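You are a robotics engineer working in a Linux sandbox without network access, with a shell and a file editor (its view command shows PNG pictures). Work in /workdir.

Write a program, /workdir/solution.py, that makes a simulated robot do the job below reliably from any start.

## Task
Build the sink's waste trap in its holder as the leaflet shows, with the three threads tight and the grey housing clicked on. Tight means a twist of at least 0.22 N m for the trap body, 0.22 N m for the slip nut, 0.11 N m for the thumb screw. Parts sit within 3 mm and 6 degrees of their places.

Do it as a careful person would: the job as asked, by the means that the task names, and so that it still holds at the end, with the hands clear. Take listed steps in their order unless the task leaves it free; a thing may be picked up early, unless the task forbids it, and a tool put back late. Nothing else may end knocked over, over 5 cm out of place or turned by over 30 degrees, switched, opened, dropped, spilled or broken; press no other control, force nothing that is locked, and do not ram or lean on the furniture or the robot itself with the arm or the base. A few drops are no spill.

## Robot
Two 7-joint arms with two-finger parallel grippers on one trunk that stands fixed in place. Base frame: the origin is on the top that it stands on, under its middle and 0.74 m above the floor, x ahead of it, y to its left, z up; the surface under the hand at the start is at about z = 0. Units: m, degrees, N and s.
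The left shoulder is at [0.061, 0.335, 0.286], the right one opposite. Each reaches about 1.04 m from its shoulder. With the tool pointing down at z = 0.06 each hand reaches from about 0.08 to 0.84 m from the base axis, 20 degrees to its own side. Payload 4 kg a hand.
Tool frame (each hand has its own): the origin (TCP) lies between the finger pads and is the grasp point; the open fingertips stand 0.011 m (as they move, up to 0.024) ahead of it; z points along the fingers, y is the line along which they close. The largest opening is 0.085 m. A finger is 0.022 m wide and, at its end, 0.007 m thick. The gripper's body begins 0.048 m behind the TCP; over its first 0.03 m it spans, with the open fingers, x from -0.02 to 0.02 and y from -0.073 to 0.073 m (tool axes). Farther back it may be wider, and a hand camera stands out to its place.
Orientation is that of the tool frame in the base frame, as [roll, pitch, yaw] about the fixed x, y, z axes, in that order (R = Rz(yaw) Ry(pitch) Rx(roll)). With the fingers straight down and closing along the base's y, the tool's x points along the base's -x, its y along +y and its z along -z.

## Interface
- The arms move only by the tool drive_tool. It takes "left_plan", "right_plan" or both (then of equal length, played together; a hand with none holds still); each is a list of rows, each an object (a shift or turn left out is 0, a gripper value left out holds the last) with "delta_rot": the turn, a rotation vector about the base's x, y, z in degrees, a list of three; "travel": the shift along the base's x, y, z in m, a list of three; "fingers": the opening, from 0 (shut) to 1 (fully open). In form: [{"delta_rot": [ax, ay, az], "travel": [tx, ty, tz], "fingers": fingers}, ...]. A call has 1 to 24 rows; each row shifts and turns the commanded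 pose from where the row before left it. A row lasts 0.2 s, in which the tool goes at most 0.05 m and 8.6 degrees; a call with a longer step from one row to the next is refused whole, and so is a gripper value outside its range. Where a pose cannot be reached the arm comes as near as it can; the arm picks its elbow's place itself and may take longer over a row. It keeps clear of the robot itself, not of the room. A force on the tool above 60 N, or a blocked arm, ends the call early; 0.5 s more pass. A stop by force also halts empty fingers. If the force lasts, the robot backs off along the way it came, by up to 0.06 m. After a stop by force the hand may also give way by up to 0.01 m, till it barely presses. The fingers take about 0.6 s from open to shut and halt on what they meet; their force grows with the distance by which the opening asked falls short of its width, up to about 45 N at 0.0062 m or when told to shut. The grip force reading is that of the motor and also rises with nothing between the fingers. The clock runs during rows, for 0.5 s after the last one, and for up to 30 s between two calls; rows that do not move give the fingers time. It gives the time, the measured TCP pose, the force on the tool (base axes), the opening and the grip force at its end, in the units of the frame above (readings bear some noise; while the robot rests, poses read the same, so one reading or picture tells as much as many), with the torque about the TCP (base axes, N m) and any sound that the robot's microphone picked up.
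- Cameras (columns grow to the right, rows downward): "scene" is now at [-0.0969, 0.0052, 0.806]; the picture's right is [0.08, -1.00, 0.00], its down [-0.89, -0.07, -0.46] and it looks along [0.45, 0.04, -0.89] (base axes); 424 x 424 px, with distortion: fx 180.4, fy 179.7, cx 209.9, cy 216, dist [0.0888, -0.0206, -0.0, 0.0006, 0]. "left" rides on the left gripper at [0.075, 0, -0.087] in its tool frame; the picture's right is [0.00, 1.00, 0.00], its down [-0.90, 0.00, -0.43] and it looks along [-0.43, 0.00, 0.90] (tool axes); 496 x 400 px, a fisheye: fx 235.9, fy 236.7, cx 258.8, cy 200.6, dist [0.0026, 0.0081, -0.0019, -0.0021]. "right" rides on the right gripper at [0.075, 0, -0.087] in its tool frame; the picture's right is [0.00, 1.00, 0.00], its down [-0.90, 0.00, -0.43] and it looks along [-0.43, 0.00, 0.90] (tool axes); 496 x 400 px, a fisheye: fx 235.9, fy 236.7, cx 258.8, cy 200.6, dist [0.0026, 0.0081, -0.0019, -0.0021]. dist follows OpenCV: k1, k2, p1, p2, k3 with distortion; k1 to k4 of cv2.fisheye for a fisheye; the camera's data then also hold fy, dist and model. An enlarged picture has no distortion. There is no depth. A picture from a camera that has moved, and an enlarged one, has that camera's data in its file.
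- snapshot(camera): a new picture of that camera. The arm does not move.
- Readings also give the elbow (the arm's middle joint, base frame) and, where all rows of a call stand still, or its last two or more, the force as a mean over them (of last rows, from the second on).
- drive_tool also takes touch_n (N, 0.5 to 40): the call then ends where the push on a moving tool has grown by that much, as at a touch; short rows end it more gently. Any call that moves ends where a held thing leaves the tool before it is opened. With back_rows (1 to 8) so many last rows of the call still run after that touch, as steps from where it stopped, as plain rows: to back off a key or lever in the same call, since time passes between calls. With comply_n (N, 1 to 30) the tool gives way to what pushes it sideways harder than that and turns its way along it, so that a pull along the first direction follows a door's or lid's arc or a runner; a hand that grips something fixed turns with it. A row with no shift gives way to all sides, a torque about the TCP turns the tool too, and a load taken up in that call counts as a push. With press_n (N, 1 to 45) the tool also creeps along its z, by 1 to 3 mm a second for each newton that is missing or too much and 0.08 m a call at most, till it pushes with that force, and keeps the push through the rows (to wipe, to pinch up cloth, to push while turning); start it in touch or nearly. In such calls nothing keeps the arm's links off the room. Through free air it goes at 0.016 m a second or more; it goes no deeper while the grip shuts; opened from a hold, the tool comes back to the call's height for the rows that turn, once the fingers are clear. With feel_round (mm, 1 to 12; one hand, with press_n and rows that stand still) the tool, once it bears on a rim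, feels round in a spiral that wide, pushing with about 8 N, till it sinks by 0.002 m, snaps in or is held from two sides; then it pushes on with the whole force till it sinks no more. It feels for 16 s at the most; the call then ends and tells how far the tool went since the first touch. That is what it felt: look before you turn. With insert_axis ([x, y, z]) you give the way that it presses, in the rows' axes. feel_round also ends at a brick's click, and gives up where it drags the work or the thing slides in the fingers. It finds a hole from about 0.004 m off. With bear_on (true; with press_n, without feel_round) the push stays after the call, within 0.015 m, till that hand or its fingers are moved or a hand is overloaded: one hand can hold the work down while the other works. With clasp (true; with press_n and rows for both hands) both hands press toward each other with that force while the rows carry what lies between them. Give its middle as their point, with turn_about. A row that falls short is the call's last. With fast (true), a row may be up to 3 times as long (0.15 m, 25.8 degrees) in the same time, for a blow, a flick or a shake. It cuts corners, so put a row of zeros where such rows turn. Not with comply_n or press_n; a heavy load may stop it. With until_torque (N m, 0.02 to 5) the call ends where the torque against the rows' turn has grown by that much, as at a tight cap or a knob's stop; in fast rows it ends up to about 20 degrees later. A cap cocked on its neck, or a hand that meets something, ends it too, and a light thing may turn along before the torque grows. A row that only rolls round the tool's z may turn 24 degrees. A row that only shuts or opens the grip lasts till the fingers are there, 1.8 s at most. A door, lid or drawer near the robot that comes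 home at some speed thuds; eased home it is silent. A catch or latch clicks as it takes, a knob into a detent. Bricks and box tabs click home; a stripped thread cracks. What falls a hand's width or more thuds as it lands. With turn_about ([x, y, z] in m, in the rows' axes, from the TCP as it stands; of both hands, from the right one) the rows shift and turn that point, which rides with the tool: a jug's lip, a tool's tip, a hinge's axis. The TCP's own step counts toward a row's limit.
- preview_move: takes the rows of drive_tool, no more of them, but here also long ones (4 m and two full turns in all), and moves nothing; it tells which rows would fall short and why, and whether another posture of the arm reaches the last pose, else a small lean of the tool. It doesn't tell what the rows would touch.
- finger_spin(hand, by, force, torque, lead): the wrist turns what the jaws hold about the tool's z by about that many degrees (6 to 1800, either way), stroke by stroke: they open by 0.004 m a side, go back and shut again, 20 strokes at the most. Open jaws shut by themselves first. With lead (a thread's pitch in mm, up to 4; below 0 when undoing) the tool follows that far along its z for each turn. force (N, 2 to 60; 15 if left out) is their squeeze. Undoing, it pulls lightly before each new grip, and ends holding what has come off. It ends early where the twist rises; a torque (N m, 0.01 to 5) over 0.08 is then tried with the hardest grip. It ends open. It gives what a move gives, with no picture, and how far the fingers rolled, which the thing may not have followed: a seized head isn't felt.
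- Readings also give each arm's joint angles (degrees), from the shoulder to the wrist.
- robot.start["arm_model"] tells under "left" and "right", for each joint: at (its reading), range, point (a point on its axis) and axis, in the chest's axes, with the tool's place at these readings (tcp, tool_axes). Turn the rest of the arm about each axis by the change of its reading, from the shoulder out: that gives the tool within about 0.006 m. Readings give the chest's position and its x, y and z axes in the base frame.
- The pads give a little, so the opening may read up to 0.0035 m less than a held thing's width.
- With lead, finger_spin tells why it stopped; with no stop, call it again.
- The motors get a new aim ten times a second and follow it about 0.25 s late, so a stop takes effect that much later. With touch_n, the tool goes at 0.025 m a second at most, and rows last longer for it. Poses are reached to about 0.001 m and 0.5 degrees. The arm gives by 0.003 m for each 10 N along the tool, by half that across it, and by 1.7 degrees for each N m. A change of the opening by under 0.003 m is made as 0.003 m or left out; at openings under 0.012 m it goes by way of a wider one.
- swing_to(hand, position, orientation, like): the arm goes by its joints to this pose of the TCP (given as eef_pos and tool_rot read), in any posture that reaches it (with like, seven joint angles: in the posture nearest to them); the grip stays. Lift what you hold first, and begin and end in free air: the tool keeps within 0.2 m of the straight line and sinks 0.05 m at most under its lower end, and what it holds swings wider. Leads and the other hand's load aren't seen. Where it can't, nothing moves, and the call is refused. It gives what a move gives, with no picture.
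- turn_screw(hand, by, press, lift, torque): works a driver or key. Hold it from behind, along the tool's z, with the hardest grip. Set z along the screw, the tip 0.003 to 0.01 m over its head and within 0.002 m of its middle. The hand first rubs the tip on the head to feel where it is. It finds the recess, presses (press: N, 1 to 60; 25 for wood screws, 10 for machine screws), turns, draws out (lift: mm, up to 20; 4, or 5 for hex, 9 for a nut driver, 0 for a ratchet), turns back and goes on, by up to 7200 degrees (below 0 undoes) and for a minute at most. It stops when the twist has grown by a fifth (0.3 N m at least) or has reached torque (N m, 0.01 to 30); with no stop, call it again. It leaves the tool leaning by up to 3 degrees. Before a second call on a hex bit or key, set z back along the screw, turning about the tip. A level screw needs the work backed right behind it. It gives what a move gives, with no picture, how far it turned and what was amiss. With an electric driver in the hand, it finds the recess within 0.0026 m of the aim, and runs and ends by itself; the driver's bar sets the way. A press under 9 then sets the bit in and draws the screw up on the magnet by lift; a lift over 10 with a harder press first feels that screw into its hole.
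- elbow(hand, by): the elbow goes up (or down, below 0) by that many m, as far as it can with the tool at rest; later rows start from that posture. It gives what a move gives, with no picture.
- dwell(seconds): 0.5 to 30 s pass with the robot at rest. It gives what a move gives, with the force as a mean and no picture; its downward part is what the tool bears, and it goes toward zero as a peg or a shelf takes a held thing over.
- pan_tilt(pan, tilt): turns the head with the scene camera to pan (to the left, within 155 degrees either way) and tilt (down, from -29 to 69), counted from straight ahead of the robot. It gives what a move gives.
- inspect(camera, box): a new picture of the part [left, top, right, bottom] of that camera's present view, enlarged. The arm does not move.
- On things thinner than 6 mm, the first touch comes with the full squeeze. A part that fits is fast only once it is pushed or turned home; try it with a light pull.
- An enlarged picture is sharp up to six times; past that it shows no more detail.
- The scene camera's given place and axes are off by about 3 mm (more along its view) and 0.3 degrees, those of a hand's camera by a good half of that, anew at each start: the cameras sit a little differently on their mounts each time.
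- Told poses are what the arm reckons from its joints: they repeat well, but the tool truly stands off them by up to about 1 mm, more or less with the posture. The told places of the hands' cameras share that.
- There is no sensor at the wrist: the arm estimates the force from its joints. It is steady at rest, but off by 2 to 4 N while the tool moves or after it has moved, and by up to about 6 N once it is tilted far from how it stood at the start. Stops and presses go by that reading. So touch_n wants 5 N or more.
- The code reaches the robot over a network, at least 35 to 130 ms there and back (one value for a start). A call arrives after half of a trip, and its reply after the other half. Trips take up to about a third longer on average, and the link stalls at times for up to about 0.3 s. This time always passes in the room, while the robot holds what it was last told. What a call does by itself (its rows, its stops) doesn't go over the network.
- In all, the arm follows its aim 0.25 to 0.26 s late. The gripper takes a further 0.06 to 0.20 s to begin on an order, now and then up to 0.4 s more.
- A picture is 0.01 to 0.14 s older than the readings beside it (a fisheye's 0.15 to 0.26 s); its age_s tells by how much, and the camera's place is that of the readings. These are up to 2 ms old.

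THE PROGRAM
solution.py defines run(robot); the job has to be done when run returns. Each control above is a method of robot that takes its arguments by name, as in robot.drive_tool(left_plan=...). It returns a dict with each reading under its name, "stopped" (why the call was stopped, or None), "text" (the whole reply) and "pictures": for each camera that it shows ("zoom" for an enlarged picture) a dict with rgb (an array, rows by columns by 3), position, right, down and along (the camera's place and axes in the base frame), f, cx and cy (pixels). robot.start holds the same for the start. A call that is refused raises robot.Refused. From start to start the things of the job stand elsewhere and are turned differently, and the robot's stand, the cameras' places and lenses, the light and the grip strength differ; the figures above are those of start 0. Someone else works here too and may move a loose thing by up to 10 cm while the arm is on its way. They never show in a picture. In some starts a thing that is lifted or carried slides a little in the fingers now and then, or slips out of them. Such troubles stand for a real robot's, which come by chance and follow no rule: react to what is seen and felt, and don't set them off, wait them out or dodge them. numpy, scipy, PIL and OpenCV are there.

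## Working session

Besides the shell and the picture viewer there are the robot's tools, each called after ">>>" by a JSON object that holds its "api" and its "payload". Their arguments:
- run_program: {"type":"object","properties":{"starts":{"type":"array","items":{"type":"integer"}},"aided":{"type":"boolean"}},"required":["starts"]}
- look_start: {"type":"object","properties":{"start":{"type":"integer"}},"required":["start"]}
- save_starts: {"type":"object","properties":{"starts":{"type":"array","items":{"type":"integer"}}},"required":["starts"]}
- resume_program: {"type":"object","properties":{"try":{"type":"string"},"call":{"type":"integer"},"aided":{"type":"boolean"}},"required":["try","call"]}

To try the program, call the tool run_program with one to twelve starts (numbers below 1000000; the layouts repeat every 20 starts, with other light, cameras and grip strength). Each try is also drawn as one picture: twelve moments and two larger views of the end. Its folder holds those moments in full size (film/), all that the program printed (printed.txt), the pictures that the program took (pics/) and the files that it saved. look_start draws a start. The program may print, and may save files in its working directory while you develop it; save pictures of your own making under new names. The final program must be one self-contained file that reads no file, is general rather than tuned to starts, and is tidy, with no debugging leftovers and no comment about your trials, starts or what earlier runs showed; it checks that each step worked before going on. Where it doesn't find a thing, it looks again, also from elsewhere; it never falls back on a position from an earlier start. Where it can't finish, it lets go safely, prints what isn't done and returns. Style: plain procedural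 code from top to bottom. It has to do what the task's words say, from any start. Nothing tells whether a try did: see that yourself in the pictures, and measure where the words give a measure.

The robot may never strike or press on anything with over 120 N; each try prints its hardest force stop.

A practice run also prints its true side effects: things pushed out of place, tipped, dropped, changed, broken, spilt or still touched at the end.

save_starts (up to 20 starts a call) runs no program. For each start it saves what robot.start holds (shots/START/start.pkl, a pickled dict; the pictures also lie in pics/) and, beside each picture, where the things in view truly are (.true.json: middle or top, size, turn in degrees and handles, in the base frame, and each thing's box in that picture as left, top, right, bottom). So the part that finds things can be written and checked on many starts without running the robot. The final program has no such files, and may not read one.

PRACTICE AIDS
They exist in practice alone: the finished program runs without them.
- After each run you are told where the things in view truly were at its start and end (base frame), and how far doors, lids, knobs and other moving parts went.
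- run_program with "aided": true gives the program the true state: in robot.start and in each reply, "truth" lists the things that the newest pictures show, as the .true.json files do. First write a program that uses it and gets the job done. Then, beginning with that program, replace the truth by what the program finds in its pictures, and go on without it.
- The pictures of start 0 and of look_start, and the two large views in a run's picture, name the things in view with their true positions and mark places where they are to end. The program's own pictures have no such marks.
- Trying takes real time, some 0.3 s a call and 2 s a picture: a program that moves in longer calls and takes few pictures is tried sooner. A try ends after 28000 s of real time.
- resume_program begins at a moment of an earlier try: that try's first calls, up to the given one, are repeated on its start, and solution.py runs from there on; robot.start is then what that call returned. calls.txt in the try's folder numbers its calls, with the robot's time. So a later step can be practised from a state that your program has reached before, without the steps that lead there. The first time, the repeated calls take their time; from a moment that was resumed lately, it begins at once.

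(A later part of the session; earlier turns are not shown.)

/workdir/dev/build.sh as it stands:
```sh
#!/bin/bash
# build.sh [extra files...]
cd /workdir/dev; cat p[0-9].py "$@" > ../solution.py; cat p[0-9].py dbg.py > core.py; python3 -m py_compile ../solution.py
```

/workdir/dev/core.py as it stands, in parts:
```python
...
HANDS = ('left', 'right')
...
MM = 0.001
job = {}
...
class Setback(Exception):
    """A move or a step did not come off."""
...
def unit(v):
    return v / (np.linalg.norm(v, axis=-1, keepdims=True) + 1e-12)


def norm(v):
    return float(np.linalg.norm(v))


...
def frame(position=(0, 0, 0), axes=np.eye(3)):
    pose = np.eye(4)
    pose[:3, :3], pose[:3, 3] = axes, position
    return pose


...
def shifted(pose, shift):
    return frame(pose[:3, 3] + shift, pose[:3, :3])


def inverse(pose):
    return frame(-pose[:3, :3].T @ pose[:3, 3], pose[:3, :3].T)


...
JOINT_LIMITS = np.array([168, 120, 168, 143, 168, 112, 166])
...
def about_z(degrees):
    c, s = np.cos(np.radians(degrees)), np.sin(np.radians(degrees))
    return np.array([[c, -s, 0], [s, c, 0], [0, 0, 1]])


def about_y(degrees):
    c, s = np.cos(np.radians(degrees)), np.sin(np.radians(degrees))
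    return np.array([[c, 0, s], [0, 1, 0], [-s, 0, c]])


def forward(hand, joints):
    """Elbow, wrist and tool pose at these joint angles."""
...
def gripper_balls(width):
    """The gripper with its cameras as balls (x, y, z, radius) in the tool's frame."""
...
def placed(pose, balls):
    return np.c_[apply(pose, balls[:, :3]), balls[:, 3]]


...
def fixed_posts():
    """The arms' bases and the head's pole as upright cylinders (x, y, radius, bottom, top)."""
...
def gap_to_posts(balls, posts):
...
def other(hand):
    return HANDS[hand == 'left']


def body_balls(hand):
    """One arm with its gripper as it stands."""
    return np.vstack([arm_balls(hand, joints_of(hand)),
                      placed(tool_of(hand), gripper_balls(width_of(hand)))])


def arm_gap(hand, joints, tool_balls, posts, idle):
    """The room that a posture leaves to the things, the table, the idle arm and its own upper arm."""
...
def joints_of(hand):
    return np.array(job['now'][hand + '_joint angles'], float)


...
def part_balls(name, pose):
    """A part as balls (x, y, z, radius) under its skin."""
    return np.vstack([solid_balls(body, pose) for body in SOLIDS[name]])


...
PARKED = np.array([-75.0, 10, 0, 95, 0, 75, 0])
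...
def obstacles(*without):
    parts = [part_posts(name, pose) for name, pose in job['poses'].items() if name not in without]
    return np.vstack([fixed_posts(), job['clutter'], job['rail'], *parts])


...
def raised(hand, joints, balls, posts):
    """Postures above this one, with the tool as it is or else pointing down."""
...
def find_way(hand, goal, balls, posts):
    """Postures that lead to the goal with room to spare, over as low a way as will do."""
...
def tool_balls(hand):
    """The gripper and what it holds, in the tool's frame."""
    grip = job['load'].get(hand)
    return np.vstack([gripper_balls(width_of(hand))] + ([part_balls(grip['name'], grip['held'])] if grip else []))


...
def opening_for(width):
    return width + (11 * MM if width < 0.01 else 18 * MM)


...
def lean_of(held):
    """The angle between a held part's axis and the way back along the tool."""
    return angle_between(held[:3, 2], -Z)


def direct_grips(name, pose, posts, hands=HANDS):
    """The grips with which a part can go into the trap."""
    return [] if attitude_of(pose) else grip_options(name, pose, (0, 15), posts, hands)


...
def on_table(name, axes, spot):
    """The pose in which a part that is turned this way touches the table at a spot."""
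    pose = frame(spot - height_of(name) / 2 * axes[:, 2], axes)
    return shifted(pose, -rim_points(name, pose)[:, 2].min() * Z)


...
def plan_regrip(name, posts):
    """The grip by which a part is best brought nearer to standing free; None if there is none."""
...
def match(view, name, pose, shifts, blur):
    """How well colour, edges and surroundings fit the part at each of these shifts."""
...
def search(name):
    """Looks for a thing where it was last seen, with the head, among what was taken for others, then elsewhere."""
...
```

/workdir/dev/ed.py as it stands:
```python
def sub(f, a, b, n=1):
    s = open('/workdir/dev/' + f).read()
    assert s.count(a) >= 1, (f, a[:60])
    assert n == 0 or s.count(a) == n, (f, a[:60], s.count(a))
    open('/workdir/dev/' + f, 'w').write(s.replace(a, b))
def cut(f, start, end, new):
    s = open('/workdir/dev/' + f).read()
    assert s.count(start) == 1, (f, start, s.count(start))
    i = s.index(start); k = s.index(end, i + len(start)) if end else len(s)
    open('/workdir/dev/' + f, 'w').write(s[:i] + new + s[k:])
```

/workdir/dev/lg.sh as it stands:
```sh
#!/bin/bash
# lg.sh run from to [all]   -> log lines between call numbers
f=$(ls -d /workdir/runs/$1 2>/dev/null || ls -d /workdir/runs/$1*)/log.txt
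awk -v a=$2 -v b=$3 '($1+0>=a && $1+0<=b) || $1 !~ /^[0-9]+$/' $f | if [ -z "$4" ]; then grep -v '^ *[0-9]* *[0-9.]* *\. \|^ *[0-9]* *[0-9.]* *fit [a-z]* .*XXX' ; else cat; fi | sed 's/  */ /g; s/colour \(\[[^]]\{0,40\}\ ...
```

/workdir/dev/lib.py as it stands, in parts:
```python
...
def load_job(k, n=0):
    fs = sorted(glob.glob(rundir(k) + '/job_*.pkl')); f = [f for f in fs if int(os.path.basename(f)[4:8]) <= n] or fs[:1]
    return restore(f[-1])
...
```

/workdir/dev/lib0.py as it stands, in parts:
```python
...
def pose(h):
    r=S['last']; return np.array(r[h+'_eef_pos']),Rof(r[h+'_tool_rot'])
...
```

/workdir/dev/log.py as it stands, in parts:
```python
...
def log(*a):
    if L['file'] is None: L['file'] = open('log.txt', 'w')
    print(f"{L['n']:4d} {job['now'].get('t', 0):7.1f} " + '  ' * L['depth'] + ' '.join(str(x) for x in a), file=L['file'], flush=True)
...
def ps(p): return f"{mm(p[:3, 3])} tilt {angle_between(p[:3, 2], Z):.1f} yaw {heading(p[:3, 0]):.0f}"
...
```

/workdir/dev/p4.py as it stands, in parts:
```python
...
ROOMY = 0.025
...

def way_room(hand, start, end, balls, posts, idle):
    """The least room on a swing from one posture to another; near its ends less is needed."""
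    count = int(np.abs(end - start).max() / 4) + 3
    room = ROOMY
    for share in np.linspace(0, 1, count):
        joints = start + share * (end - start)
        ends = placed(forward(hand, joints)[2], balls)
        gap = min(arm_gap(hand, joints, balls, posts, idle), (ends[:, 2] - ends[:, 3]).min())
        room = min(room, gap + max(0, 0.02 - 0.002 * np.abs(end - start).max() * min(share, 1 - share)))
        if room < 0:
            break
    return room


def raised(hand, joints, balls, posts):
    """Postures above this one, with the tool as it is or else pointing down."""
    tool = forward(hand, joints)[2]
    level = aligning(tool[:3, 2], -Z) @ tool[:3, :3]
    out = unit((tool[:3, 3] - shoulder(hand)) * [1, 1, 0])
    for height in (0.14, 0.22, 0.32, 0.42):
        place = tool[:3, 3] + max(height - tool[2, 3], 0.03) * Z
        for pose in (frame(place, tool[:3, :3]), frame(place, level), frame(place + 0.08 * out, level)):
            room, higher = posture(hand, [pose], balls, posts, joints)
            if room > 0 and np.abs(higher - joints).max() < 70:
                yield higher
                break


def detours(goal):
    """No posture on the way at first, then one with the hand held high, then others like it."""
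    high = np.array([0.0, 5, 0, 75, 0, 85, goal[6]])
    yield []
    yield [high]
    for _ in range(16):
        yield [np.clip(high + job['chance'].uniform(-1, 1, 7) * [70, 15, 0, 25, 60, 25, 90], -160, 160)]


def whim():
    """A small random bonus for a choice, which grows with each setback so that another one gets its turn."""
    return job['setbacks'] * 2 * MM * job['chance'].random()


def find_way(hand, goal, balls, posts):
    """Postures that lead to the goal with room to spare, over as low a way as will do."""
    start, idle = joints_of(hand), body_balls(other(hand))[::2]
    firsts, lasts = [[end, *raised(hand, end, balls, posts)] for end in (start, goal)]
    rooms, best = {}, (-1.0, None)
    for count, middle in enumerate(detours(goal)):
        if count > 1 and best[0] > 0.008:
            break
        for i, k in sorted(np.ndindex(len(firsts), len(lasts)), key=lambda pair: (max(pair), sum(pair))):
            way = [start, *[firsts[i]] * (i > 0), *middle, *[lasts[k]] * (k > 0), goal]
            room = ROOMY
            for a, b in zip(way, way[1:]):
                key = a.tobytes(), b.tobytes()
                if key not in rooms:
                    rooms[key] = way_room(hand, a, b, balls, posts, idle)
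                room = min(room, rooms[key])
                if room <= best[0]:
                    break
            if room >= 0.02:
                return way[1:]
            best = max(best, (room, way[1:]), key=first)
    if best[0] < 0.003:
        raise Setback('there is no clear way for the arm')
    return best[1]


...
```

```bash
cd /workdir/dev; python3 - <<'E'
import glob,re
for f in sorted(glob.glob('../runs/0[4-6][0-9]_*/log.txt')):
    lines=open(f).read().split('\n'); last=None; tq=None; npick=0; resumed=any('resumed' in l for l in lines[:3])
    for i,l in enumerate(lines):
        m=re.match(r'\s*(\d+)\s+([\d.]+)\s+(.*)',l)
        if not m: continue
        n,t,s=int(m[1]),float(m[2]),m[3]
        if s.startswith('> pick_up'): last=s[10:]; tq=None; npick+=1; inpick=True
        if s.startswith('. drive') and ' f=' in s and last and inpick:
            tq=t; w=re.search(r' w([\d.]+)',s)[1]
        if s.startswith(('> set_in','> put_down')): inpick=False
        if s.startswith('. ') and 'held thing left' in s:
            print(f.split('/')[2], n, last, 'w',w,'dt %.1f'%(t-(tq or 0)), s[2:8], re.search(r'-> (\[.*?\])',s)[1], 'pick#',npick,'t',t, 'R' if resumed else '')
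E
```

```text
041_start3 446 gasket left lean 0 w 5.8 room 25.0 w 45.2 dt 2.9 swing_ [358.0 -24.4 278.6] pick# 12 t 984.0 
041_start6 461 gasket right lean 2 w 5.8 room 25.0 w 7.7 dt 0.9 drive_ [374.2 -49.6 252.3] pick# 12 t 1009.1 
041_start7 291 washer left lean 28 w 3.8 room 25.0 w 6.7 dt 14.8 drive_ [361.4 124.5 226.4] pick# 8 t 622.7 
041_start7 362 washer left lean 0 w 3.8 room 2.4 w 3.6 dt 2.5 drive_ [489.1 267.7 92.2] pick# 10 t 733.9 
041_start7 453 washer left lean 0 w 3.8 room 3.6 w 7.6 dt 73.7 swing_ [318.6 -76.4 80.1] pick# 12 t 893.2 
044_start10 305 nut left lean 0 w 50.0 room 25.0 w 50.0 dt 5.2 swing_ [416.1 56.3 184.9] pick# 9 t 714.9 
044_start10 685 screw left lean 90 w 20.2 room 25.0 w 19.6 dt 2.5 drive_ [424.8 169.1 85.6] pick# 24 t 1390.5 
046_start14 123 tube left lean 15 w 32.0 room 25.0 w 31.7 dt 4.6 swing_ [299.9 -167.6 147.1] pick# 3 t 246.4 
046_start15 285 nut right lean 30 w 50.0 room 14.4 w 49.6 dt 4.2 swing_ [178.1 89.8 65.4] pick# 8 t 635.2 
047_start2 250 tube right lean 65 w 32.0 room 24.2 w 31.6 dt 16.8 swing_ [338.5 268.1 287.8] pick# 7 t 511.4 
047_start2 591 washer right lean 0 w 3.8 room 25.0 w 7.1 dt 4.3 swing_ [308.9 35.2 178.2] pick# 19 t 1334.2 
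053_start2 1000 housing right lean 75 w 46.0 room 25.0 w 44.4 dt 8.0 swing_ [172.6 221.2 85.5] pick# 4 t 2379.8 R
059_start40 302 washer left lean 0 w 3.8 room 25.0 w 6.5 dt 6.2 swing_ [339.1 26.7 233.0] pick# 8 t 698.5 
059_start48 478 gasket right lean 0 w 5.8 room 25.0 w 7.6 dt 2.2 drive_ [455.8 -38.8 82.8] pick# 12 t 1132.1 
059_start54 73 cup right lean 0 w 56.5 room 22.9 w 56.5 dt 2.5 drive_ [296.9 -119.4 99.7] pick# 1 t 172.9 
059_start58 235 body right lean 0 w 40.3 room 25.0 w 40.0 dt 2.5 drive_ [468.1 -229.8 146.4] pick# 6 t 481.8 
059_start59 175 body left lean 45 w 40.3 room 25.0 w 40.0 dt 13.0 swing_ [262.9 -320.8 191.9] pick# 4 t 340.9 
061_start50 379 gasket left lean 0 w 5.8 room 17.8 w 7.7 dt 5.0 swing_ [321.1 62.6 192.5] pick# 10 t 930.3 
061_start51 267 pipe left lean 0 w 32.0 room 25.0 w 31.5 dt 5.5 swing_ [280.4 -7.8 228.8] pick# 6 t 628.1 
061_start51 594 screw right lean 46 w 20.2 room 25.0 w 19.6 dt 11.4 swing_ [267.5 185.2 151.0] pick# 16 t 1351.8 
061_start57 378 gasket left lean 0 w 5.8 room 25.0 w 7.6 dt 4.8 swing_ [423.7 -7.6 201.2] pick# 10 t 912.9 
061_start64 424 strainer right lean 0 w 58.8 room 17.7 w 57.9 dt 4.6 swing_ [7.2 123.7 140.0] pick# 11 t 984.7 
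```

```bash
cd /workdir/dev; W=200 ./lg.sh 061_start50 367 382 all; echo; W=170 ./lg.sh 061_start50 381 912 | grep -v 'missing\|^ *[0-9]* [0-9.]* fit' | head -70
```

```text
 367 906.6 . inspec - {'camera': 'left', 'box': [203, 151, 303, 250]}
 367 906.6 fit1 housing q=0.86 [347.7 -50.5 175.6] tilt 0.0 yaw 0 | TRUE [348.0 -50.0 198.0] tilt 0 yaw 169.0 z [175.0 221.0] err [-0.3 -0.5 0.6]
 367 906.6 < look_in_trap [347.7 -50.5 175.6] tilt 0.0 yaw 0 
 367 906.6 > install gasket
 367 906.6 > pick_up gasket left lean 0 w 5.8 room 17.8
 368 910.1 . drive_ l 1r f=16.8 -> [346.1 -47.1 292.7] F[-1.6 -1.1 0.3] w16.7 j7 127 cpu 2.0
 369 914.4 . swing_ l -> [308.0 78.3 220.2] F[-0.7 -1.1 1.2] w16.7 j7 60
 370 916.2 . swing_ l -> [308.6 78.3 107.0] F[-1.6 -0.3 1.7] w16.7 j7 60
 371 917.4 . drive_ l 3r -> [308.5 78.1 107.4] F[-1.6 -0.4 1.8] w16.7 j7 60
 371 917.4 > look_at left gasket
 372 917.4 . inspec - {'camera': 'left', 'box': [178, 133, 279, 234]}
 372 917.4 fit1 gasket q=0.88 [331.7 70.6 9.0] tilt 0.0 yaw 0 | TRUE [332.0 71.0 11.0] tilt 0 yaw -88.0 z [9.0 14.0] err [-0.3 -0.4 0.3]
 372 917.4 < look_at [331.7 70.6 9.0] tilt 0.0 yaw 0
 373 921.4 . drive_ l 15r {'touch_n': 10} -> [306.8 78.2 36.7] F[-0.1 -0.2 2.1] w16.7 j7 59
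 374 922.8 . drive_ l 4r -> [306.6 77.2 36.6] F[-0.8 0.8 2.7] w16.7 j7 58
 375 924.0 . drive_ l 3r {'touch_n': 7} -> [306.4 77.9 33.0] F[-1.2 1.5 3.5] w17.0 j7 59
 376 925.3 . drive_ l 1r f=0.0 -> [306.7 77.5 33.0] F[-0.6 0.8 3.7] w7.7 j7 59
 377 926.3 . drive_ l 2r -> [306.5 77.6 41.1] F[0.4 0.4 0.8] w7.7 j7 59
 378 928.3 . drive_ l 7r -> [306.1 78.0 93.5] F[-1.5 -0.5 2. ] w7.7 j7 60
 378 928.3 > set_in gasket left lean 0 w 5.8 room 17.8
 378 928.3 > line_up gasket left lean 0 w 5.8 room 17.8
 379 930.3 . swing_ l -> [321.1 62.6 192.5] F[-1. 0.4 1.8] w0.0 j7 59 STOP stopped (left hand): the held thing left the tool; the commanded pose is now the measured one
 379 930.3 !! line_up: the arm was stopped: stopped (left hand): the held thing left the tool; the commanded pose is now the measured one 
 379 930.3 !! set_in: the arm was stopped: stopped (left hand): the held thing left the tool; the commanded pose is now the measured one 
 379 930.3 !! install: the arm was stopped: stopped (left hand): the held thing left the tool; the commanded pose is now the measured one 
 379 930.3 > withdraw 
 380 931.3 . drive_ l 1r f=8.0 -> [318.9 64.9 189.6] F[-1.3 -0.4 0.9] w8.1 j7 59
 381 934.5 . drive_ l 13r {'touch_n': 15} -> [320.2 63.5 252.3] F[-0.6 0.5 1.1] w8.1 j7 59 HEARD thud, thud, thud
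 381 934.5 > install gasket
 381 934.5 > look_where_left gasket
 381 934.5 > search gasket
 381 934.5 > look_down 
 382 939.5 . swing_ l -> [420.9 55.4 333.1] F[-1.4 -1.7 -0.4] w8.1 j7 142

 381 934.5 > install gasket
 381 934.5 > look_where_left gasket
 381 934.5 > search gasket
 381 934.5 > look_down 
 385 940.6 > survey 
 397 951.0 > look_down 
 401 966.7 > look_down 
 406 987.0 > look_down 
 410 993.8 > look_down 
 416 1013.2 > look_down 
 420 1017.6 > look_down 
 426 1035.3 > look_down 
 433 1052.5 > look_down 
 439 1070.6 > study gasket
 446 1108.3 > look_down 
 451 1132.6 > look_down 
 455 1138.5 > look_down 
 461 1154.5 !! install: the gasket is nowhere to be seen 
 461 1154.5 > withdraw 
 461 1154.5 > install gasket
 461 1154.5 > look_where_left gasket
 461 1154.5 > search gasket
 461 1154.5 > look_down 
 465 1159.0 > survey 
 477 1169.5 > look_down 
 481 1184.3 > look_down 
 486 1204.6 > look_down 
 490 1211.3 > look_down 
 496 1230.8 > look_down 
 500 1235.2 > look_down 
 506 1253.0 > look_down 
 513 1270.0 > look_down 
 519 1288.1 > study gasket
 526 1325.5 > regrip gasket
 526 1325.5 > pick_up gasket left lean 91 w 4.6 room 8.6
 530 1346.2 > look_at left gasket
 531 1346.2 !! look_at: the gasket is not where it was seen
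 531 1346.2 !! pick_up: the gasket is not where it was seen
 531 1346.2 !! regrip: the gasket is not where it was seen
 531 1346.2 !! install: the gasket is not where it was seen
 531 1346.2 > withdraw 
 533 1350.3 > install gasket
 533 1350.3 > look_where_left gasket
 533 1350.3 > search gasket
 533 1350.3 > look_down 
 537 1362.7 > survey 
 548 1376.2 > look_down 
 552 1391.2 > look_down 
 557 1411.1 > look_down 
 561 1417.9 > look_down 
 567 1437.6 > look_down 
 571 1442.0 > look_down 
 577 1459.7 > look_down 
 584 1476.8 > look_down 
 590 1494.9 > study gasket
 597 1532.1 > look_down 
 602 1556.1 > look_down 
 606 1561.9 > look_down 
 612 1578.0 !! install: the gasket is nowhere to be seen 
 612 1578.0 > withdraw 
 612 1578.0 > install gasket
 612 1578.0 > look_where_left gasket
 612 1578.0 > search gasket
 612 1578.0 > look_down 
 616 1593.7 > survey 
 627 1607.5 > look_down 
 631 1622.2 > look_down 
 636 1642.1 > look_down 
 640 1648.9 > look_down 
 646 1668.3 > look_down 
```

```bash
cd /workdir/dev; W=180 ./lg.sh 061_start53 119 140 all | grep -v swing_ | head -40; echo; W=180 ./lg.sh 061_start68 484 590 | grep -v 'missing' | head -90
```

```text
 119 234.8 . drive_ l 8r -> [323.1 -48.4 149.5] F[-1.7 0.1 -0.7] w14.9 j7 34
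 119 234.8 fit2 seal q=0.78 [348.7 -50.6 57.2] tilt 0.0 yaw 0 | TRUE [348.0 -50.0 59.0] tilt 0 yaw -86.0 z [57.0 61.0] err [0.7 -0.6 0.2]
 119 234.8 fit2 seal q=0.80 [348.9 -50.3 57.5] tilt 4.4 yaw -0 | TRUE [348.0 -50.0 59.0] tilt 0 yaw -86.0 z [57.0 61.0] err [0.8 -0.5 0.4]
 119 234.8 < look_in_trap [348.9 -50.3 57.5] tilt 4.4 yaw -0
 119 234.8 > install tube
 119 234.8 > pick_up tube right lean 0 w 32.0 room 20.4
 120 239.0 . drive_ r 1r f=50.0 -> [157.5 -693.5 309.2] F[ 0.9 -0.2 -1.1] w50.4 j7 1 cpu 3.1
 124 252.5 . drive_ r 3r -> [343.7 -259.3 141.5] F[-1.4 -0.4 -1.7] w50.0 j7 90
 124 252.5 > look_at right tube
 125 252.5 . inspec - {'camera': 'right', 'box': [216, 141, 299, 224]}
 125 252.5 fit1 tube q=0.83 [343.6 -260.6 0.0] tilt 0.0 yaw 0 | TRUE [343.0 -261.0 30.0] tilt 0 yaw 4.0 z [0.0 60.0] err [0.6 0.4 0.0]
 125 252.5 < look_at [343.6 -260.6 0.0] tilt 0.0 yaw 0 
 126 256.1 . drive_ r 14r {'touch_n': 10} -> [343.7 -261.1 71.8] F[ 0.6 0.5 -1. ] w50.0 j7 91
 127 257.4 . drive_ r 4r -> [343.6 -260.3 70.8] F[ 1.4 -0.6 -2.7] w50.0 j7 90
 128 258.6 . drive_ r 3r {'touch_n': 7} -> [343.7 -261.0 66.2] F[ 0.1 1.1 -0.6] w50.0 j7 90
 129 259.7 . drive_ r 1r f=22.0 -> [343.7 -261.0 66.2] F[ 0.1 1.1 -0.6] w22.0 j7 90
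 129 259.7 !! pick_up: the fingers did not get hold of the tube 
 129 259.7 !! install: the fingers did not get hold of the tube 
 129 259.7 > withdraw 
 130 260.5 . drive_ r 1r f=22.0 -> [343.7 -261.0 66.2] F[ 0.1 1.1 -0.6] w22.0 j7 90
 131 263.4 . drive_ r 12r {'touch_n': 15} -> [343.9 -261.5 126.7] F[ 0.9 0.9 -1.2] w22.4 j7 91
 131 263.4 > install tube
 131 263.4 > look_where_left tube
 131 263.4 > search tube
 131 263.4 > look_down 
 133 268.5 . drive_ r 3r -> [418.9 -260.5 332.8] F[-0.3 1.6 -2.5] w22.0 j7 148
 134 268.5 . snapsh - {'camera': 'right'}
 135 268.5 . inspec - {'camera': 'right', 'box': [148, 0, 367, 219]}
 135 268.5 found tube [405.1 -294.3 0.0] tilt 0.0 yaw 0
 135 268.5 missing []
 135 268.5 > study tube
 137 272.8 . drive_ r 3r -> [480.2 -294.4 152.8] F[ 0.5 0.8 -1.9] w22.0 j7 147
 138 272.8 . inspec - {'camera': 'right', 'box': [201, 39, 313, 151]}
 140 275.4 . drive_ r 3r -> [400.0 -294.4 152.9] F[ 0.1 0.6 -1.8] w22.0 j7 142

 484 1180.0 fit1 strainer q=0.84 [348.8 -150.4 212.3] tilt 0.0 yaw 0 | TRUE [349.0 -150.0 219.0] tilt 0 yaw 95.0 z [213.0 225.0] err [-0.2 -0.4 -0.7]
 484 1180.0 < look_in_trap [348.8 -150.4 212.3] tilt 0.0 yaw 0 
 484 1180.0 > install screw
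 484 1180.0 > regrip screw
 484 1180.0 > pick_up screw right lean 90 w 41.0 room 11.9
 488 1193.1 > look_at right screw
 489 1193.1 fit1 screw q=0.67 [92.3 68.8 10.1] tilt 90.0 yaw -179 | TRUE [72.0 68.0 10.0] tilt 90 yaw 0.0 z [0.0 20.0] err [-0.2 0.4 0.1]
 489 1193.1 < look_at [92.3 68.8 10.1] tilt 90.0 yaw -179 
 496 1205.4 > put_down right
 499 1215.2 held screw q=0.72 [148.7 66.1 49.0] tilt 91.7 yaw -85 moved [-1.0 0.3 -1.3] | TRUE [169.0 70.0 50.0] tilt 90 yaw 101.0 z [38.0 62.0] err [-0.3 0.6 -1.6]
 505 1225.8 > let_go right
 507 1229.5 > study screw
 517 1253.7 fit2 screw q=0.64 [149.7 66.3 10.2] tilt 90.1 yaw 104 | TRUE [170.0 70.0 10.0] tilt 90 yaw 102.0 z [-2.0 22.0] err [-0.1 0.2 0.2]
 517 1253.7 > regrip screw
 517 1253.7 > pick_up screw right lean 45 w 20.2 room 20.8
 523 1276.0 > look_at right screw
 524 1276.0 fit1 screw q=0.70 [150.7 65.4 10.2] tilt 90.1 yaw 104 | TRUE [170.0 70.0 10.0] tilt 90 yaw 102.0 z [-2.0 22.0] err [0.8 -0.6 0.2]
 524 1276.0 < look_at [150.7 65.4 10.2] tilt 90.1 yaw 104 
 528 1283.8 !! pick_up: the fingers did not get hold of the screw 
 528 1283.8 !! regrip: the fingers did not get hold of the screw 
 528 1283.8 !! install: the fingers did not get hold of the screw 
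 528 1283.8 > withdraw 
 530 1287.7 > install screw
 530 1287.7 > look_where_left screw
 530 1287.7 > search screw
 530 1287.7 > look_down 
 537 1305.9 found screw [222.5 81.4 10.1] tilt 90.0 yaw -41
 537 1305.9 > study screw
 543 1314.3 fit2 screw q=0.60 [223.1 82.2 10.3] tilt 91.1 yaw 143 | TRUE [238.0 67.0 10.0] tilt 90 yaw 45.0 z [-3.0 23.0] err [-0.2 0.9 -0.1]
 543 1314.3 fit2 screw q=0.60 [223.1 82.1 10.3] tilt 91.1 yaw -178 | TRUE [238.0 67.0 10.0] tilt 90 yaw 45.0 z [-3.0 23.0] err [-0.2 0.9 -0.1]
 543 1314.3 fit2 screw q=0.60 [223.1 82.1 10.1] tilt 91.0 yaw 56 | TRUE [238.0 67.0 10.0] tilt 90 yaw 45.0 z [-3.0 23.0] err [-0.1 0.9 -0.2]
 543 1314.3 fit2 screw q=0.60 [223.1 82.1 10.1] tilt 90.8 yaw 52 | TRUE [238.0 67.0 10.0] tilt 90 yaw 45.0 z [-3.0 23.0] err [-0.1 0.9 -0.2]
 543 1314.3 > regrip screw
 543 1314.3 > pick_up screw right lean 56 w 20.2 room 18.7
 550 1341.2 > look_at right screw
 551 1341.2 fit1 screw q=0.65 [223.5 81.3 10.1] tilt 90.8 yaw 52 | TRUE [238.0 67.0 10.0] tilt 90 yaw 45.0 z [-3.0 23.0] err [0.2 0.0 -0.2]
 551 1341.2 < look_at [223.5 81.3 10.1] tilt 90.8 yaw 52 
 556 1350.5 > put_down right
 558 1362.5 > look_at right block
 559 1362.5 fit1 block q=0.70 [288.9 163.8 0.0] tilt 0.0 yaw 0 | TRUE [288.0 165.0 11.0] tilt 0 yaw -90.0 z [0.0 22.0] err [0.9 -1.2 0.0]
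 559 1362.5 < look_at [288.9 163.8 0.0] tilt 0.0 yaw 0 
 560 1362.5 held screw q=0.70 [287.4 166.6 55.8] tilt 0.7 yaw 150 moved [-1.2 0.7 -0.0] | TRUE [289.0 166.0 77.0] tilt 1 yaw 164.0 z [56.0 97.0] err [-1.8 0.6 -0.7]
 564 1385.6 !! put_down: something is in the way under the screw 
 564 1385.6 !! regrip: something is in the way under the screw 
 564 1385.6 !! install: something is in the way under the screw 
 564 1385.6 > withdraw 
 566 1388.7 > install screw
 566 1388.7 > put_down right
 568 1391.0 > look_at right block
 569 1391.0 fit1 block q=0.68 [278.7 172.1 0.0] tilt 0.0 yaw 1 | TRUE [278.0 173.0 11.0] tilt 0 yaw -90.0 z [0.0 22.0] err [0.7 -0.9 0.0]
 569 1391.0 < look_at [278.7 172.1 0.0] tilt 0.0 yaw 1 
 570 1391.0 held screw q=0.76 [280.5 170.2 59.3] tilt 21.0 yaw 151 moved [-8.8 6.2 3.4] | TRUE [288.0 166.0 79.0] tilt 21 yaw 159.0 z [55.0 102.0] err [-1.5 0.0 -0.6]
 576 1406.6 > let_go right
 578 1410.9 > look_at right screw
 579 1410.9 fit1 screw q=0.78 [276.0 169.2 6.0] tilt 0.0 yaw 151 | TRUE [276.0 170.0 27.0] tilt 0 yaw 157.0 z [6.0 47.0] err [0.0 -0.8 -0.5]
 579 1410.9 < look_at [276.0 169.2 6.0] tilt 0.0 yaw 151 
 579 1410.9 > pick_up screw right lean 0 w 20.2 room 11.4
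 582 1424.0 > look_at right screw
 583 1424.0 fit1 screw q=0.79 [276.3 169.7 6.0] tilt 0.0 yaw 151 | TRUE [276.0 170.0 27.0] tilt 0 yaw 157.0 z [6.0 47.0] err [0.3 -0.3 -0.5]
 583 1424.0 < look_at [276.3 169.7 6.0] tilt 0.0 yaw 151 
 590 1435.9 > set_in screw right lean 0 w 20.2 room 11.4
 590 1435.9 > line_up screw right lean 0 w 20.2 room 11.4
```

```bash
cd /workdir/dev; grep -H "feel_round" ../runs/059*/log.txt ../runs/061*/log.txt | sed 's/  */ /g; s/..\/runs\///; s/\/log.txt//; s/{.*}//' | cut -c1-330; for d in ../runs/059* ../runs/061*; do grep -A1 -h "< look_at \[.* 0.0\] tilt 0.0" $d/log.txt | grep -B1 "held screw" > /dev/null; grep -h "fit1 block\|held screw" $d/log.txt | grep -A1 "fit1 block" | sed 's/.*fit1 block q=\([0-9.]*\).*err/block \1/; s/.*held screw q=\([0-9.]*\).*tilt \([0-9.]*\) yaw.*moved.*err/screw \1/' | tr '\n' ' '; echo; done
```

```text
059_start41: 224 452.4 . drive_ l 3r  -> [347.1 149.5 151.4] F[ 1.8 -0.3 7.6] w39.6 j7 -96 M[-0.01, -0.05, -0.17] ['the left tool went since the first touch: [0.0001, 0.0002, -0.0012]']
059_start45: 277 622.0 . drive_ l 3r  -> [248.0 101.3 152.0] F[ 1.2 -1.5 8.6] w39.9 j7 -114 M[-0.05, 0.35, -0.02] ['the left tool went since the first touch: [0.0, 0.0007, -0.0011]']
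061_start51: 225 448.5 . drive_ l 3r  -> [347.4 -53.7 151.4] F[-0.9 -1.4 6.8] w40.1 j7 30 M[0.26, 0.12, -0.01] ['the left tool went since the first touch: [-0.0003, -0.0003, -0.0015]']
061_start68: 563 1384.3 . drive_ r 3r  -> [304.3 154.8 62.7] F[-4.1 0.1 8.3] w19.6 j7 -37 M[-0.27, -0.09, -0.2] ['the right tool went since the first touch: [-0.0015, 0.0023, -0.0027]']
061_start68: 575 1405.8 . drive_ r 3r  -> [286.7 162.0 53.5] F[-1.3 1. 1.6] w19.6 j7 -49 STOP stopped in row 3 (right hand): it sank and bears again, or is held from two sides; the commanded pose is now the measured one M[-0.38, -0.13, 0.01] ['the right tool went since the first touch: [-0.0045, -0.0026, -0.016]']
block 0.70 [-0.7 -0.6 -0.0] screw 0.73 [0.1 0.5 0.3] 
block 0.84 [0.7 0.6 -0.0] screw 0.81 [1.2 0.7 0.4] 
block 0.67 [1.0 -1.3 0.0] screw 0.69 [-0.8 0.1 -0.3] 
block 0.71 [0.5 0.8 -0.0] screw 0.77 [-0.3 0.6 -0.2] 
block 0.72 [-0.7 0.9 -0.0] screw 0.79 [-0.2 0.8 -0.2] 
block 0.73 [-1.0 0.0 -0.9] screw 0.78 [-0.7 -0.5 -0.3] 
block 0.70 [0.3 -1.1 0.0] screw 0.63 [1.0 1.1 0.1] 
block 0.74 [-0.5 -0.8 -0.0] screw 0.76 [-0.6 -0.4 -0.3] 
block 0.77 [-1.3 1.3 0.0] screw 0.82 [-1.0 1.2 0.2] 
block 0.77 [-0.0 0.1 0.0] screw 0.75 [1.0 -0.0 0.3] 
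block 0.66 [0.0 -1.5 0.0] screw 0.81 [0.1 -1.2 0.5] 
block 0.66 [0.1 -0.1 -0.0] screw 0.78 [0.2 0.9 -0.5] 

block 0.72 [-1.5 -0.2 0.0] screw 0.80 [-0.7 1.0 0.2] 
block 0.84 [1.2 0.1 0.0] screw 0.82 [1.2 0.4 -0.8] 
block 0.74 [-1.8 -0.3 0.0] screw 0.70 [-2.8 0.2 0.2] 
block 0.86 [-0.1 1.6 0.0] screw 0.75 [-0.3 0.4 0.0] 
block 0.75 [-0.3 -0.1 -0.0] screw 0.77 [-0.1 -0.2 0.8] 

block 0.70 [0.9 -1.2 0.0] screw 0.70 [-1.8 0.6 -0.7] block 0.68 [0.7 -0.9 0.0] screw 0.76 [-1.5 0.0 -0.6] 
```

```bash
cd /workdir/dev; W=200 ./lg.sh 061_start68 556 578 all; ls ../runs/061_start68/v05[56]*.jpg
```

```text
 556 1350.5 . drive_ r 7r -> [265.7 38.9 85.8] F[-0.2 1.3 -0.6] w20.0 j7 138
 556 1350.5 > put_down right
 557 1361.2 . swing_ r -> [303.6 155.1 99.7] F[-0.6 1.7 -0.1] w20.0 j7 -40
 558 1362.5 . drive_ r 3r -> [303.5 155.1 99.7] F[-0.6 1.8 0. ] w20.0 j7 -40
 558 1362.5 > look_at right block
 559 1362.5 . inspec - {'camera': 'right', 'box': [203, 69, 321, 188]}
 559 1362.5 fit1 block q=0.70 [288.9 163.8 0.0] tilt 0.0 yaw 0 | TRUE [288.0 165.0 11.0] tilt 0 yaw -90.0 z [0.0 22.0] err [0.9 -1.2 0.0]
 559 1362.5 < look_at [288.9 163.8 0.0] tilt 0.0 yaw 0 
 560 1362.5 . inspec - {'camera': 'right', 'box': [203, 155, 321, 274]}
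 560 1362.5 held screw q=0.70 [287.4 166.6 55.8] tilt 0.7 yaw 150 moved [-1.2 0.7 -0.0] | TRUE [289.0 166.0 77.0] tilt 1 yaw 164.0 z [56.0 97.0] err [-1.8 0.6 -0.7]
 561 1365.5 . drive_ r 7r -> [305.7 152.3 70.2] F[-1. 2.3 -1.6] w20.0 j7 -38
 562 1367.1 . drive_ r 12r {'touch_n': 6} -> [305.8 152.3 65.5] F[-0.8 2.2 1.9] w20.0 j7 -38 STOP r5 the force on the tool changed by as much as was asked; the commanded pose now lies on the row's lin
 563 1384.3 . drive_ r 3r {'press_n': 8, 'feel_round': 4, 'insert_axis': [0, 0, -1]} -> [304.3 154.8 62.7] F[-4.1 0.1 8.3] w19.6 j7 -37 M[-0.27, -0.09, -0.2] ['the right tool went since the first touc
 564 1385.6 . drive_ r 8r {'touch_n': 6} -> [305.8 154.7 62.2] F[-2.4 2.3 1.2] w19.6 j7 -38 STOP r3 the force on the tool changed by as much as was asked; the commanded pose now lies on the row's line
 564 1385.6 !! put_down: something is in the way under the screw 
 564 1385.6 !! regrip: something is in the way under the screw 
 564 1385.6 !! install: something is in the way under the screw 
 564 1385.6 > withdraw 
 565 1386.7 . drive_ r 2r -> [306.2 154.1 73.5] F[-0.5 0.7 -1.3] w19.6 j7 -39
 566 1388.7 . drive_ r 7r -> [323.3 140.0 116.8] F[-1.3 2. -0.2] w19.6 j7 -42
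 566 1388.7 > install screw
 566 1388.7 > put_down right
 567 1389.8 . swing_ r -> [306.2 152.4 99.2] F[-0.4 1.8 0.6] w19.6 j7 -41
 568 1391.0 . drive_ r 3r -> [306.0 152.5 99.5] F[-0.3 1.5 1. ] w19.6 j7 -41
 568 1391.0 > look_at right block
 569 1391.0 . inspec - {'camera': 'right', 'box': [203, 70, 321, 188]}
 569 1391.0 fit1 block q=0.68 [278.7 172.1 0.0] tilt 0.0 yaw 1 | TRUE [278.0 173.0 11.0] tilt 0 yaw -90.0 z [0.0 22.0] err [0.7 -0.9 0.0]
 569 1391.0 < look_at [278.7 172.1 0.0] tilt 0.0 yaw 1 
 570 1391.0 . inspec - {'camera': 'right', 'box': [204, 156, 322, 273]}
 570 1391.0 held screw q=0.76 [280.5 170.2 59.3] tilt 21.0 yaw 151 moved [-8.8 6.2 3.4] | TRUE [288.0 166.0 79.0] tilt 21 yaw 159.0 z [55.0 102.0] err [-1.5 0.0 -0.6]
 571 1394.0 . drive_ r 7r -> [291.0 163.2 75.0] F[-0.8 1.8 -1.3] w19.6 j7 -50
 572 1395.5 . drive_ r 4r -> [289.8 163.9 74.7] F[-0.3 1. -1.3] w19.6 j7 -50
 573 1396.9 . drive_ r 4r -> [290.8 164.0 74.4] F[-0.1 1.2 -0.7] w19.6 j7 -50
 574 1398.4 . drive_ r 12r {'touch_n': 6} -> [291.2 164.5 70.0] F[-0.7 0.5 2.3] w19.6 j7 -51 STOP r5 the force on the tool changed by as much as was asked; the commanded pose now lies on the row's lin
 575 1405.8 . drive_ r 3r {'press_n': 8, 'feel_round': 4, 'insert_axis': [0, 0, -1]} -> [286.7 162.0 53.5] F[-1.3 1. 1.6] w19.6 j7 -49 STOP r3 it sank and bears again, or is held from two sides; the c
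 576 1406.6 . drive_ r 1r {'touch_n': 6} -> [286.8 162.3 53.4] F[-1.6 0.5 4.1] w19.6 j7 -48
 576 1406.6 > let_go right
 577 1408.2 . drive_ r 1r f=38.2 -> [286.7 162.3 53.4] F[-1.3 1.5 0.4] w38.4 j7 -49
 578 1410.9 . drive_ r 10r -> [305.7 148.3 122.8] F[-1.6 1.3 0.9] w38.8 j7 -54
 578 1410.9 > look_at right screw
../runs/061_start68/v0551_screw.jpg
../runs/061_start68/v0559_block.jpg
../runs/061_start68/v0560_held_screw.jpg
../runs/061_start68/v0569_block.jpg
```

```bash
cd /workdir/dev; cat lib.py; ls ../runs/061_start64/job_049*
```

```text
import sys, glob, pickle, os, time
os.chdir('/tmp')
src = ''.join(open(f).read() for f in sorted(glob.glob('/workdir/dev/p[0-9].py')))
exec(compile(src, 'prog', 'exec'))
np.set_printoptions(precision=4, suppress=True, linewidth=200)
_l = open('/workdir/dev/log.py').read()
exec(_l[_l.index('TN = '):_l.index('L = {')]); L = {}
exec(_l[_l.index('def mm('):_l.index('def tr(')]); exec(_l[_l.index('def restore('):_l.index('_run = run')])
def rundir(k): return glob.glob(f'/workdir/runs/{k}*')[0]
def load_job(k, n=0):
    fs = sorted(glob.glob(rundir(k) + '/job_*.pkl')); f = [f for f in fs if int(os.path.basename(f)[4:8]) <= n] or fs[:1]
    return restore(f[-1])
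def load_view(f):
    v = pickle.load(open(f, 'rb')); v['rgb'] = cv2.imdecode(v.pop('png'), 1)[:, :, ::-1].astype(np.float32)
    v['tones'] = tones(cv2.GaussianBlur(v['rgb'], (0, 0), 1.0)) - v['table']; return v
def overlay(view, items, scale=1):
    im = cv2.resize(np.ascontiguousarray(view['rgb'][:, :, ::-1]).astype(np.uint8), None, fx=scale, fy=scale, interpolation=cv2.INTER_CUBIC)
    for name, pose, others, boxes in items:
        p, w = visible_edges(view, name, pose, others, 2 * MM)
        for u in (project(view, apply(pose, p)) + .5) * scale - .5: cv2.circle(im, tuple(int(round(x * 8)) for x in u), 6, (0, 255, 0), -1, cv2.LINE_AA, 3)
    return im
import json
def load_pic(k, tag, camera):
    f = glob.glob(rundir(k) + f'/pics/{tag}_*.json')[0]
    p = json.load(open(f)); p['rgb'] = cv2.imread(f[:-4] + 'png')[:, :, ::-1]
    return view_of(p, camera)
../runs/061_start64/job_0491_strainer.pkl
../runs/061_start64/job_0492_strainer.pkl
../runs/061_start64/job_0495_strainer.pkl
../runs/061_start64/job_0496_strainer.pkl
../runs/061_start64/job_0497_strainer.pkl
../runs/061_start64/job_0498_strainer.pkl
```

```bash
cd /workdir/dev; cat > w1.py <<'E'
exec(open('/workdir/dev/lib.py').read())
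load_job('061_start64', 491); job['setbacks']=0
name='strainer'; pose=job['poses'][name]; posts=obstacles(name)
print(ps(pose))
for fn in (righting_grips, shifting_grips):
    gs=fn(name,pose,posts)
    print(fn.__name__, len(gs))
    for g in gs[:8]:
        tool=pose@inverse(g['held']); h=g['hand']
        balls=gripper_balls(opening_for(g['width']))
        r=list(raised(h,g['joints'],balls,obstacles()))
        job['now'][h+'_gripper_width']=opening_for(g['width'])
        for hh in HANDS: job['now'][hh+'_joint angles']=PARKED; 
        t0=time.time()
        try: w=len(find_way(h,g['joints'],balls,obstacles()))
        except Setback as e: w='none'
        print(h, f"room {g['room']*1e3:.1f} lean {lean_of(g['held']):.0f}", 'z', tool[:3,2].round(2), 'x', tool[:3,0].round(2), g['joints'].round(), 'raised', len(r), 'way', w, f'{time.time()-t0:.1f}s')
E
OMP_NUM_THREADS=1 python3 w1.py
```

```text
[-41.0 64.0 16.0] tilt 172.3 yaw -180
righting_grips 0
shifting_grips 7
left room 10.6 lean 129 z [ 0.5  -0.5  -0.71] x [-0.5   0.5  -0.71] [163.  37.   0. 136.  55.  49.   9.] raised 1 way none 1.4s
right room 8.5 lean 129 z [ 0.5  -0.5  -0.71] x [-0.5   0.5  -0.71] [136.  72.  54.  59. -23. 103.  44.] raised 1 way none 1.4s
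right room 9.1 lean 129 z [ 0.5  -0.5  -0.71] x [ 0.5  -0.5   0.71] [ 136.   72.   54.   59.  -23.  103. -136.] raised 1 way none 1.8s
left room 8.0 lean 129 z [ 0.5  -0.5  -0.71] x [ 0.5  -0.5   0.71] [  26.  -58. -115.  136.  -15.   27.  -91.] raised 4 way none 2.0s
left room 11.3 lean 119 z [ 0.58 -0.58 -0.57] x [ 0.41 -0.41  0.82] [  29.  -64. -122.  132.   -3.   32. -111.] raised 4 way none 2.1s
right room 2.4 lean 128 z [ 0.35 -0.61 -0.71] x [-0.35  0.61 -0.71] [128.  74.  53.  53. -28. 111.  35.] raised 0 way none 1.1s
right room 2.4 lean 128 z [ 0.35 -0.61 -0.71] x [ 0.35 -0.61  0.71] [ 128.   74.   53.   53.  -28.  111. -145.] raised 0 way none 1.5s
```

```bash
cd /workdir/dev; cat > w2.py <<'E'
exec(open('/workdir/dev/lib.py').read())
load_job('061_start64', 57); job['setbacks']=0
name=sys.argv[1]; att=sys.argv[2]
for n in list(job['poses']):
    if n not in ('holder','block'): del job['poses'][n]
job['rail']=np.zeros((0,5))
base={'up':frame(),'down':on_table(name,about_y(180),0),'ly':on_table(name,about_z(40)@about_y(90),0)}[att]
for hh in HANDS:
    job['now'][hh+'_joint angles']=PARKED
    t=forward(hh,PARKED)[2]; job['now'][hh+'_eef_pos']=t[:3,3]; job['now'][hh+'_tool_rot']=Rotation.from_matrix(t[:3,:3]).as_euler('xyz',degrees=True)
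print(name,att)
for x in np.arange(0.16,-0.09,-0.04):
    row=''
    for y in np.arange(0.48,-0.01,-0.04):
        pose=shifted(base,[x,y,0]); job['poses'][name]=pose
        if gap_to_posts(part_balls(name,pose),fixed_posts())<0: row+=' #'; continue
        posts=obstacles(name)
        gs=direct_grips(name,pose,posts); c='d'
        g=gs[0] if gs else None
        if not g: g=plan_regrip(name,posts); c='r'
        if not g: row+=' X'; continue
        h=g['hand']; job['now'][h+'_gripper_width']=opening_for(g['width'])
        try: find_way(h,g['joints'],tool_balls(h),obstacles())
        except Setback: c=c.upper()
        row+=' '+c
    print(f'{x:5.2f}',row,flush=True)
E
export OMP_NUM_THREADS=1; (for a in "strainer up" "cup up" "washer up"; do timeout 190 python3 w2.py $a; done > /tmp/a.txt 2>&1 &) ; for a in "strainer down" "screw ly" "tube ly"; do timeout 190 python3 w2.py $a; done > /tmp/b.txt 2>&1; sleep 3; paste /tmp/a.txt /tmp/b.txt | expand -t 40
```

```text
strainer up                             strainer down
 0.16  d d d d d d d d d d d d d         0.16  r r r r r r r r r r r r r
 0.12  r r r # # d d d d d d d d         0.12  r r r # # r r r r r r r r
 0.08  r r # # # # d d d d d r #         0.08  r r # # # # r r r r r r #
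 0.04  r r # # # # d d d d d # #         0.04  r r # # # # r r r r r # #
-0.00  r r r # # d d d d d # # #        -0.00  r r r # # R r r R r # # #
-0.04  d r r D d d d d d d d # #        screw ly
-0.08  d d D D d d d d d d d r #         0.16  r r r r r r r r r r r r r
cup up                                   0.12  r r r # # r r r r r r r r
 0.16  d d d d d d d d d d d d d         0.08  r r r # # # r r r r r r r
 0.12  r r r # # d d d d d d d d         0.04  X X r # # # r r r r r # #
 0.08  r r # # # # d d d d d r X        -0.00  r r X X # X r r r r r # #
 0.04  r r # # # # d d d d d # #        -0.04  r r r R R R r r r r r # #
-0.00  r r r # # d d d d d # # #        -0.08  r r r r R r r r r r r X X
-0.04  d r D D D d d d d d d # #        tube ly
-0.08  d d D D d D d d d d d r #         0.16  r r r r r r r r r r r r r
washer up                                0.12  r r r # # r r r r r r r r
 0.16  d d d d d d d d d d d d d         0.08  r r # # # # r r r r r r #
 0.12  r r d # # d d d d d d d d         0.04  X X r # # # r r r r r # #
 0.08  r r r # # # d d d d d d d        -0.00  r r X # # X r r r r # # #
 0.04  r r r # # # d d d d d # #        -0.04  r r r X X r r r r r r # #
-0.00  r r r # # d d d d d d # #        -0.08  r r r r R R r r r r r X #
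-0.04  d r D D D d d d d d d # #        
-0.08  d d D D d d D d d d d D R        
```

```bash
cd /workdir/dev; python3 - <<'E'
from ed import *
cut('p4.py', 'def way_room(', 'def raised(', '''def room_at(hand, joints, balls, posts, idle):
    ends = placed(forward(hand, joints)[2], balls)
    return min(arm_gap(hand, joints, balls, posts, idle), (ends[:, 2] - ends[:, 3]).min())


def way_room(start, end, room_of, grace=0.02):
    """The least room on a swing from one posture to another; near its ends, less is needed by grace."""
    span, room = np.abs(end - start).max(), ROOMY
    for share in np.linspace(0, 1, int(span / (4 if grace else 1.5)) + 3):
        room = min(room, room_of(start + share * (end - start)) + max(0, grace - 0.002 * span * min(share, 1 - share)))
        if room < 0:
            break
    return room


''')
cut('p4.py', 'def detours(', 'def whim(', '''def held_high(goal):
    return np.array([0.0, 5, 0, 75, 0, 85, goal[6]])


def detours(goal):
    """No posture on the way at first, then one with the hand held high, then others like it."""
    yield []
    yield [held_high(goal)]
    for _ in range(16):
        yield [np.clip(held_high(goal) + job['chance'].uniform(-1, 1, 7) * [70, 15, 0, 25, 60, 25, 90], -160, 160)]


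def winding_way(start, goal, room_of):
    """A way out of tight places, found by growing random branches from both of its ends until they meet."""
    def clear(a, b):
        return way_room(a, b, room_of, 0) > least

    def nearest(branches, joints):
        return min(branches, key=lambda branch: norm(branch[-1] - joints))

    least = min(8 * MM, 0.8 * room_of(start), 0.8 * room_of(goal))
    corners, trees = np.array([start, goal, held_high(goal)]), ([[start]], [[goal]])
    low, high = np.clip([corners.min(0) - 35, corners.max(0) + 35], 3 - JOINT_LIMITS, JOINT_LIMITS - 3)
    for count in range(1500 if least > 0 else 0):
        aim = job['chance'].uniform(low, high)
        branch = nearest(trees[count % 2], aim)
        branch = [*branch, branch[-1] + unit(aim - branch[-1]) * job['chance'].uniform(8, 60)]
        if room_of(branch[-1]) > least and clear(*branch[-2:]):
            trees[count % 2].append(branch)
            met = nearest(trees[1 - count % 2], branch[-1])
            if clear(met[-1], branch[-1]):
                return (met + branch[::-1] if count % 2 else branch + met[::-1])[1:]
    raise Setback('there is no clear way for the arm')


''')
sub('p4.py', """    start, idle = joints_of(hand), body_balls(other(hand))[::2]
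    firsts""", """    def room_of(joints):
        return room_at(hand, joints, balls, posts, idle)

    start, idle = joints_of(hand), body_balls(other(hand))[::2]
    firsts""")
sub('p4.py', "way_room(hand, a, b, balls, posts, idle)", "way_room(a, b, room_of)")
sub('p4.py', """    if best[0] < 0.003:
        raise Setback('there is no clear way for the arm')
    return best[1]
""", """    return best[1] if best[0] > 3 * MM else winding_way(start, goal, room_of)
""")
E
OMP_NUM_THREADS=1 python3 w1.py
```

```text
[-41.0 64.0 16.0] tilt 172.3 yaw -180
righting_grips 0
shifting_grips 7
left room 10.6 lean 129 z [ 0.5  -0.5  -0.71] x [-0.5   0.5  -0.71] [163.  37.   0. 136.  55.  49.   9.] raised 1 way 14 4.6s
right room 8.5 lean 129 z [ 0.5  -0.5  -0.71] x [-0.5   0.5  -0.71] [136.  72.  54.  59. -23. 103.  44.] raised 1 way 18 4.4s
right room 9.1 lean 129 z [ 0.5  -0.5  -0.71] x [ 0.5  -0.5   0.71] [ 136.   72.   54.   59.  -23.  103. -136.] raised 1 way none 10.4s
left room 8.0 lean 129 z [ 0.5  -0.5  -0.71] x [ 0.5  -0.5   0.71] [  26.  -58. -115.  136.  -15.   27.  -91.] raised 4 way 11 3.3s
left room 11.3 lean 119 z [ 0.58 -0.58 -0.57] x [ 0.41 -0.41  0.82] [  29.  -64. -122.  132.   -3.   32. -111.] raised 4 way 21 4.2s
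right room 2.4 lean 128 z [ 0.35 -0.61 -0.71] x [-0.35  0.61 -0.71] [128.  74.  53.  53. -28. 111.  35.] raised 0 way 24 4.9s
right room 2.4 lean 128 z [ 0.35 -0.61 -0.71] x [ 0.35 -0.61  0.71] [ 128.   74.   53.   53.  -28.  111. -145.] raised 0 way none 9.8s
```

```bash
cd /workdir/dev; python3 - <<'E'
from ed import *
sub('p4.py', "range(1500 if least > 0 else 0)", "range(1500 if least > 3 * MM else 0)")
E
echo "/workdir/runs/061_start64" > resume.txt; ./build.sh log.py
```

```text
(no output)
```

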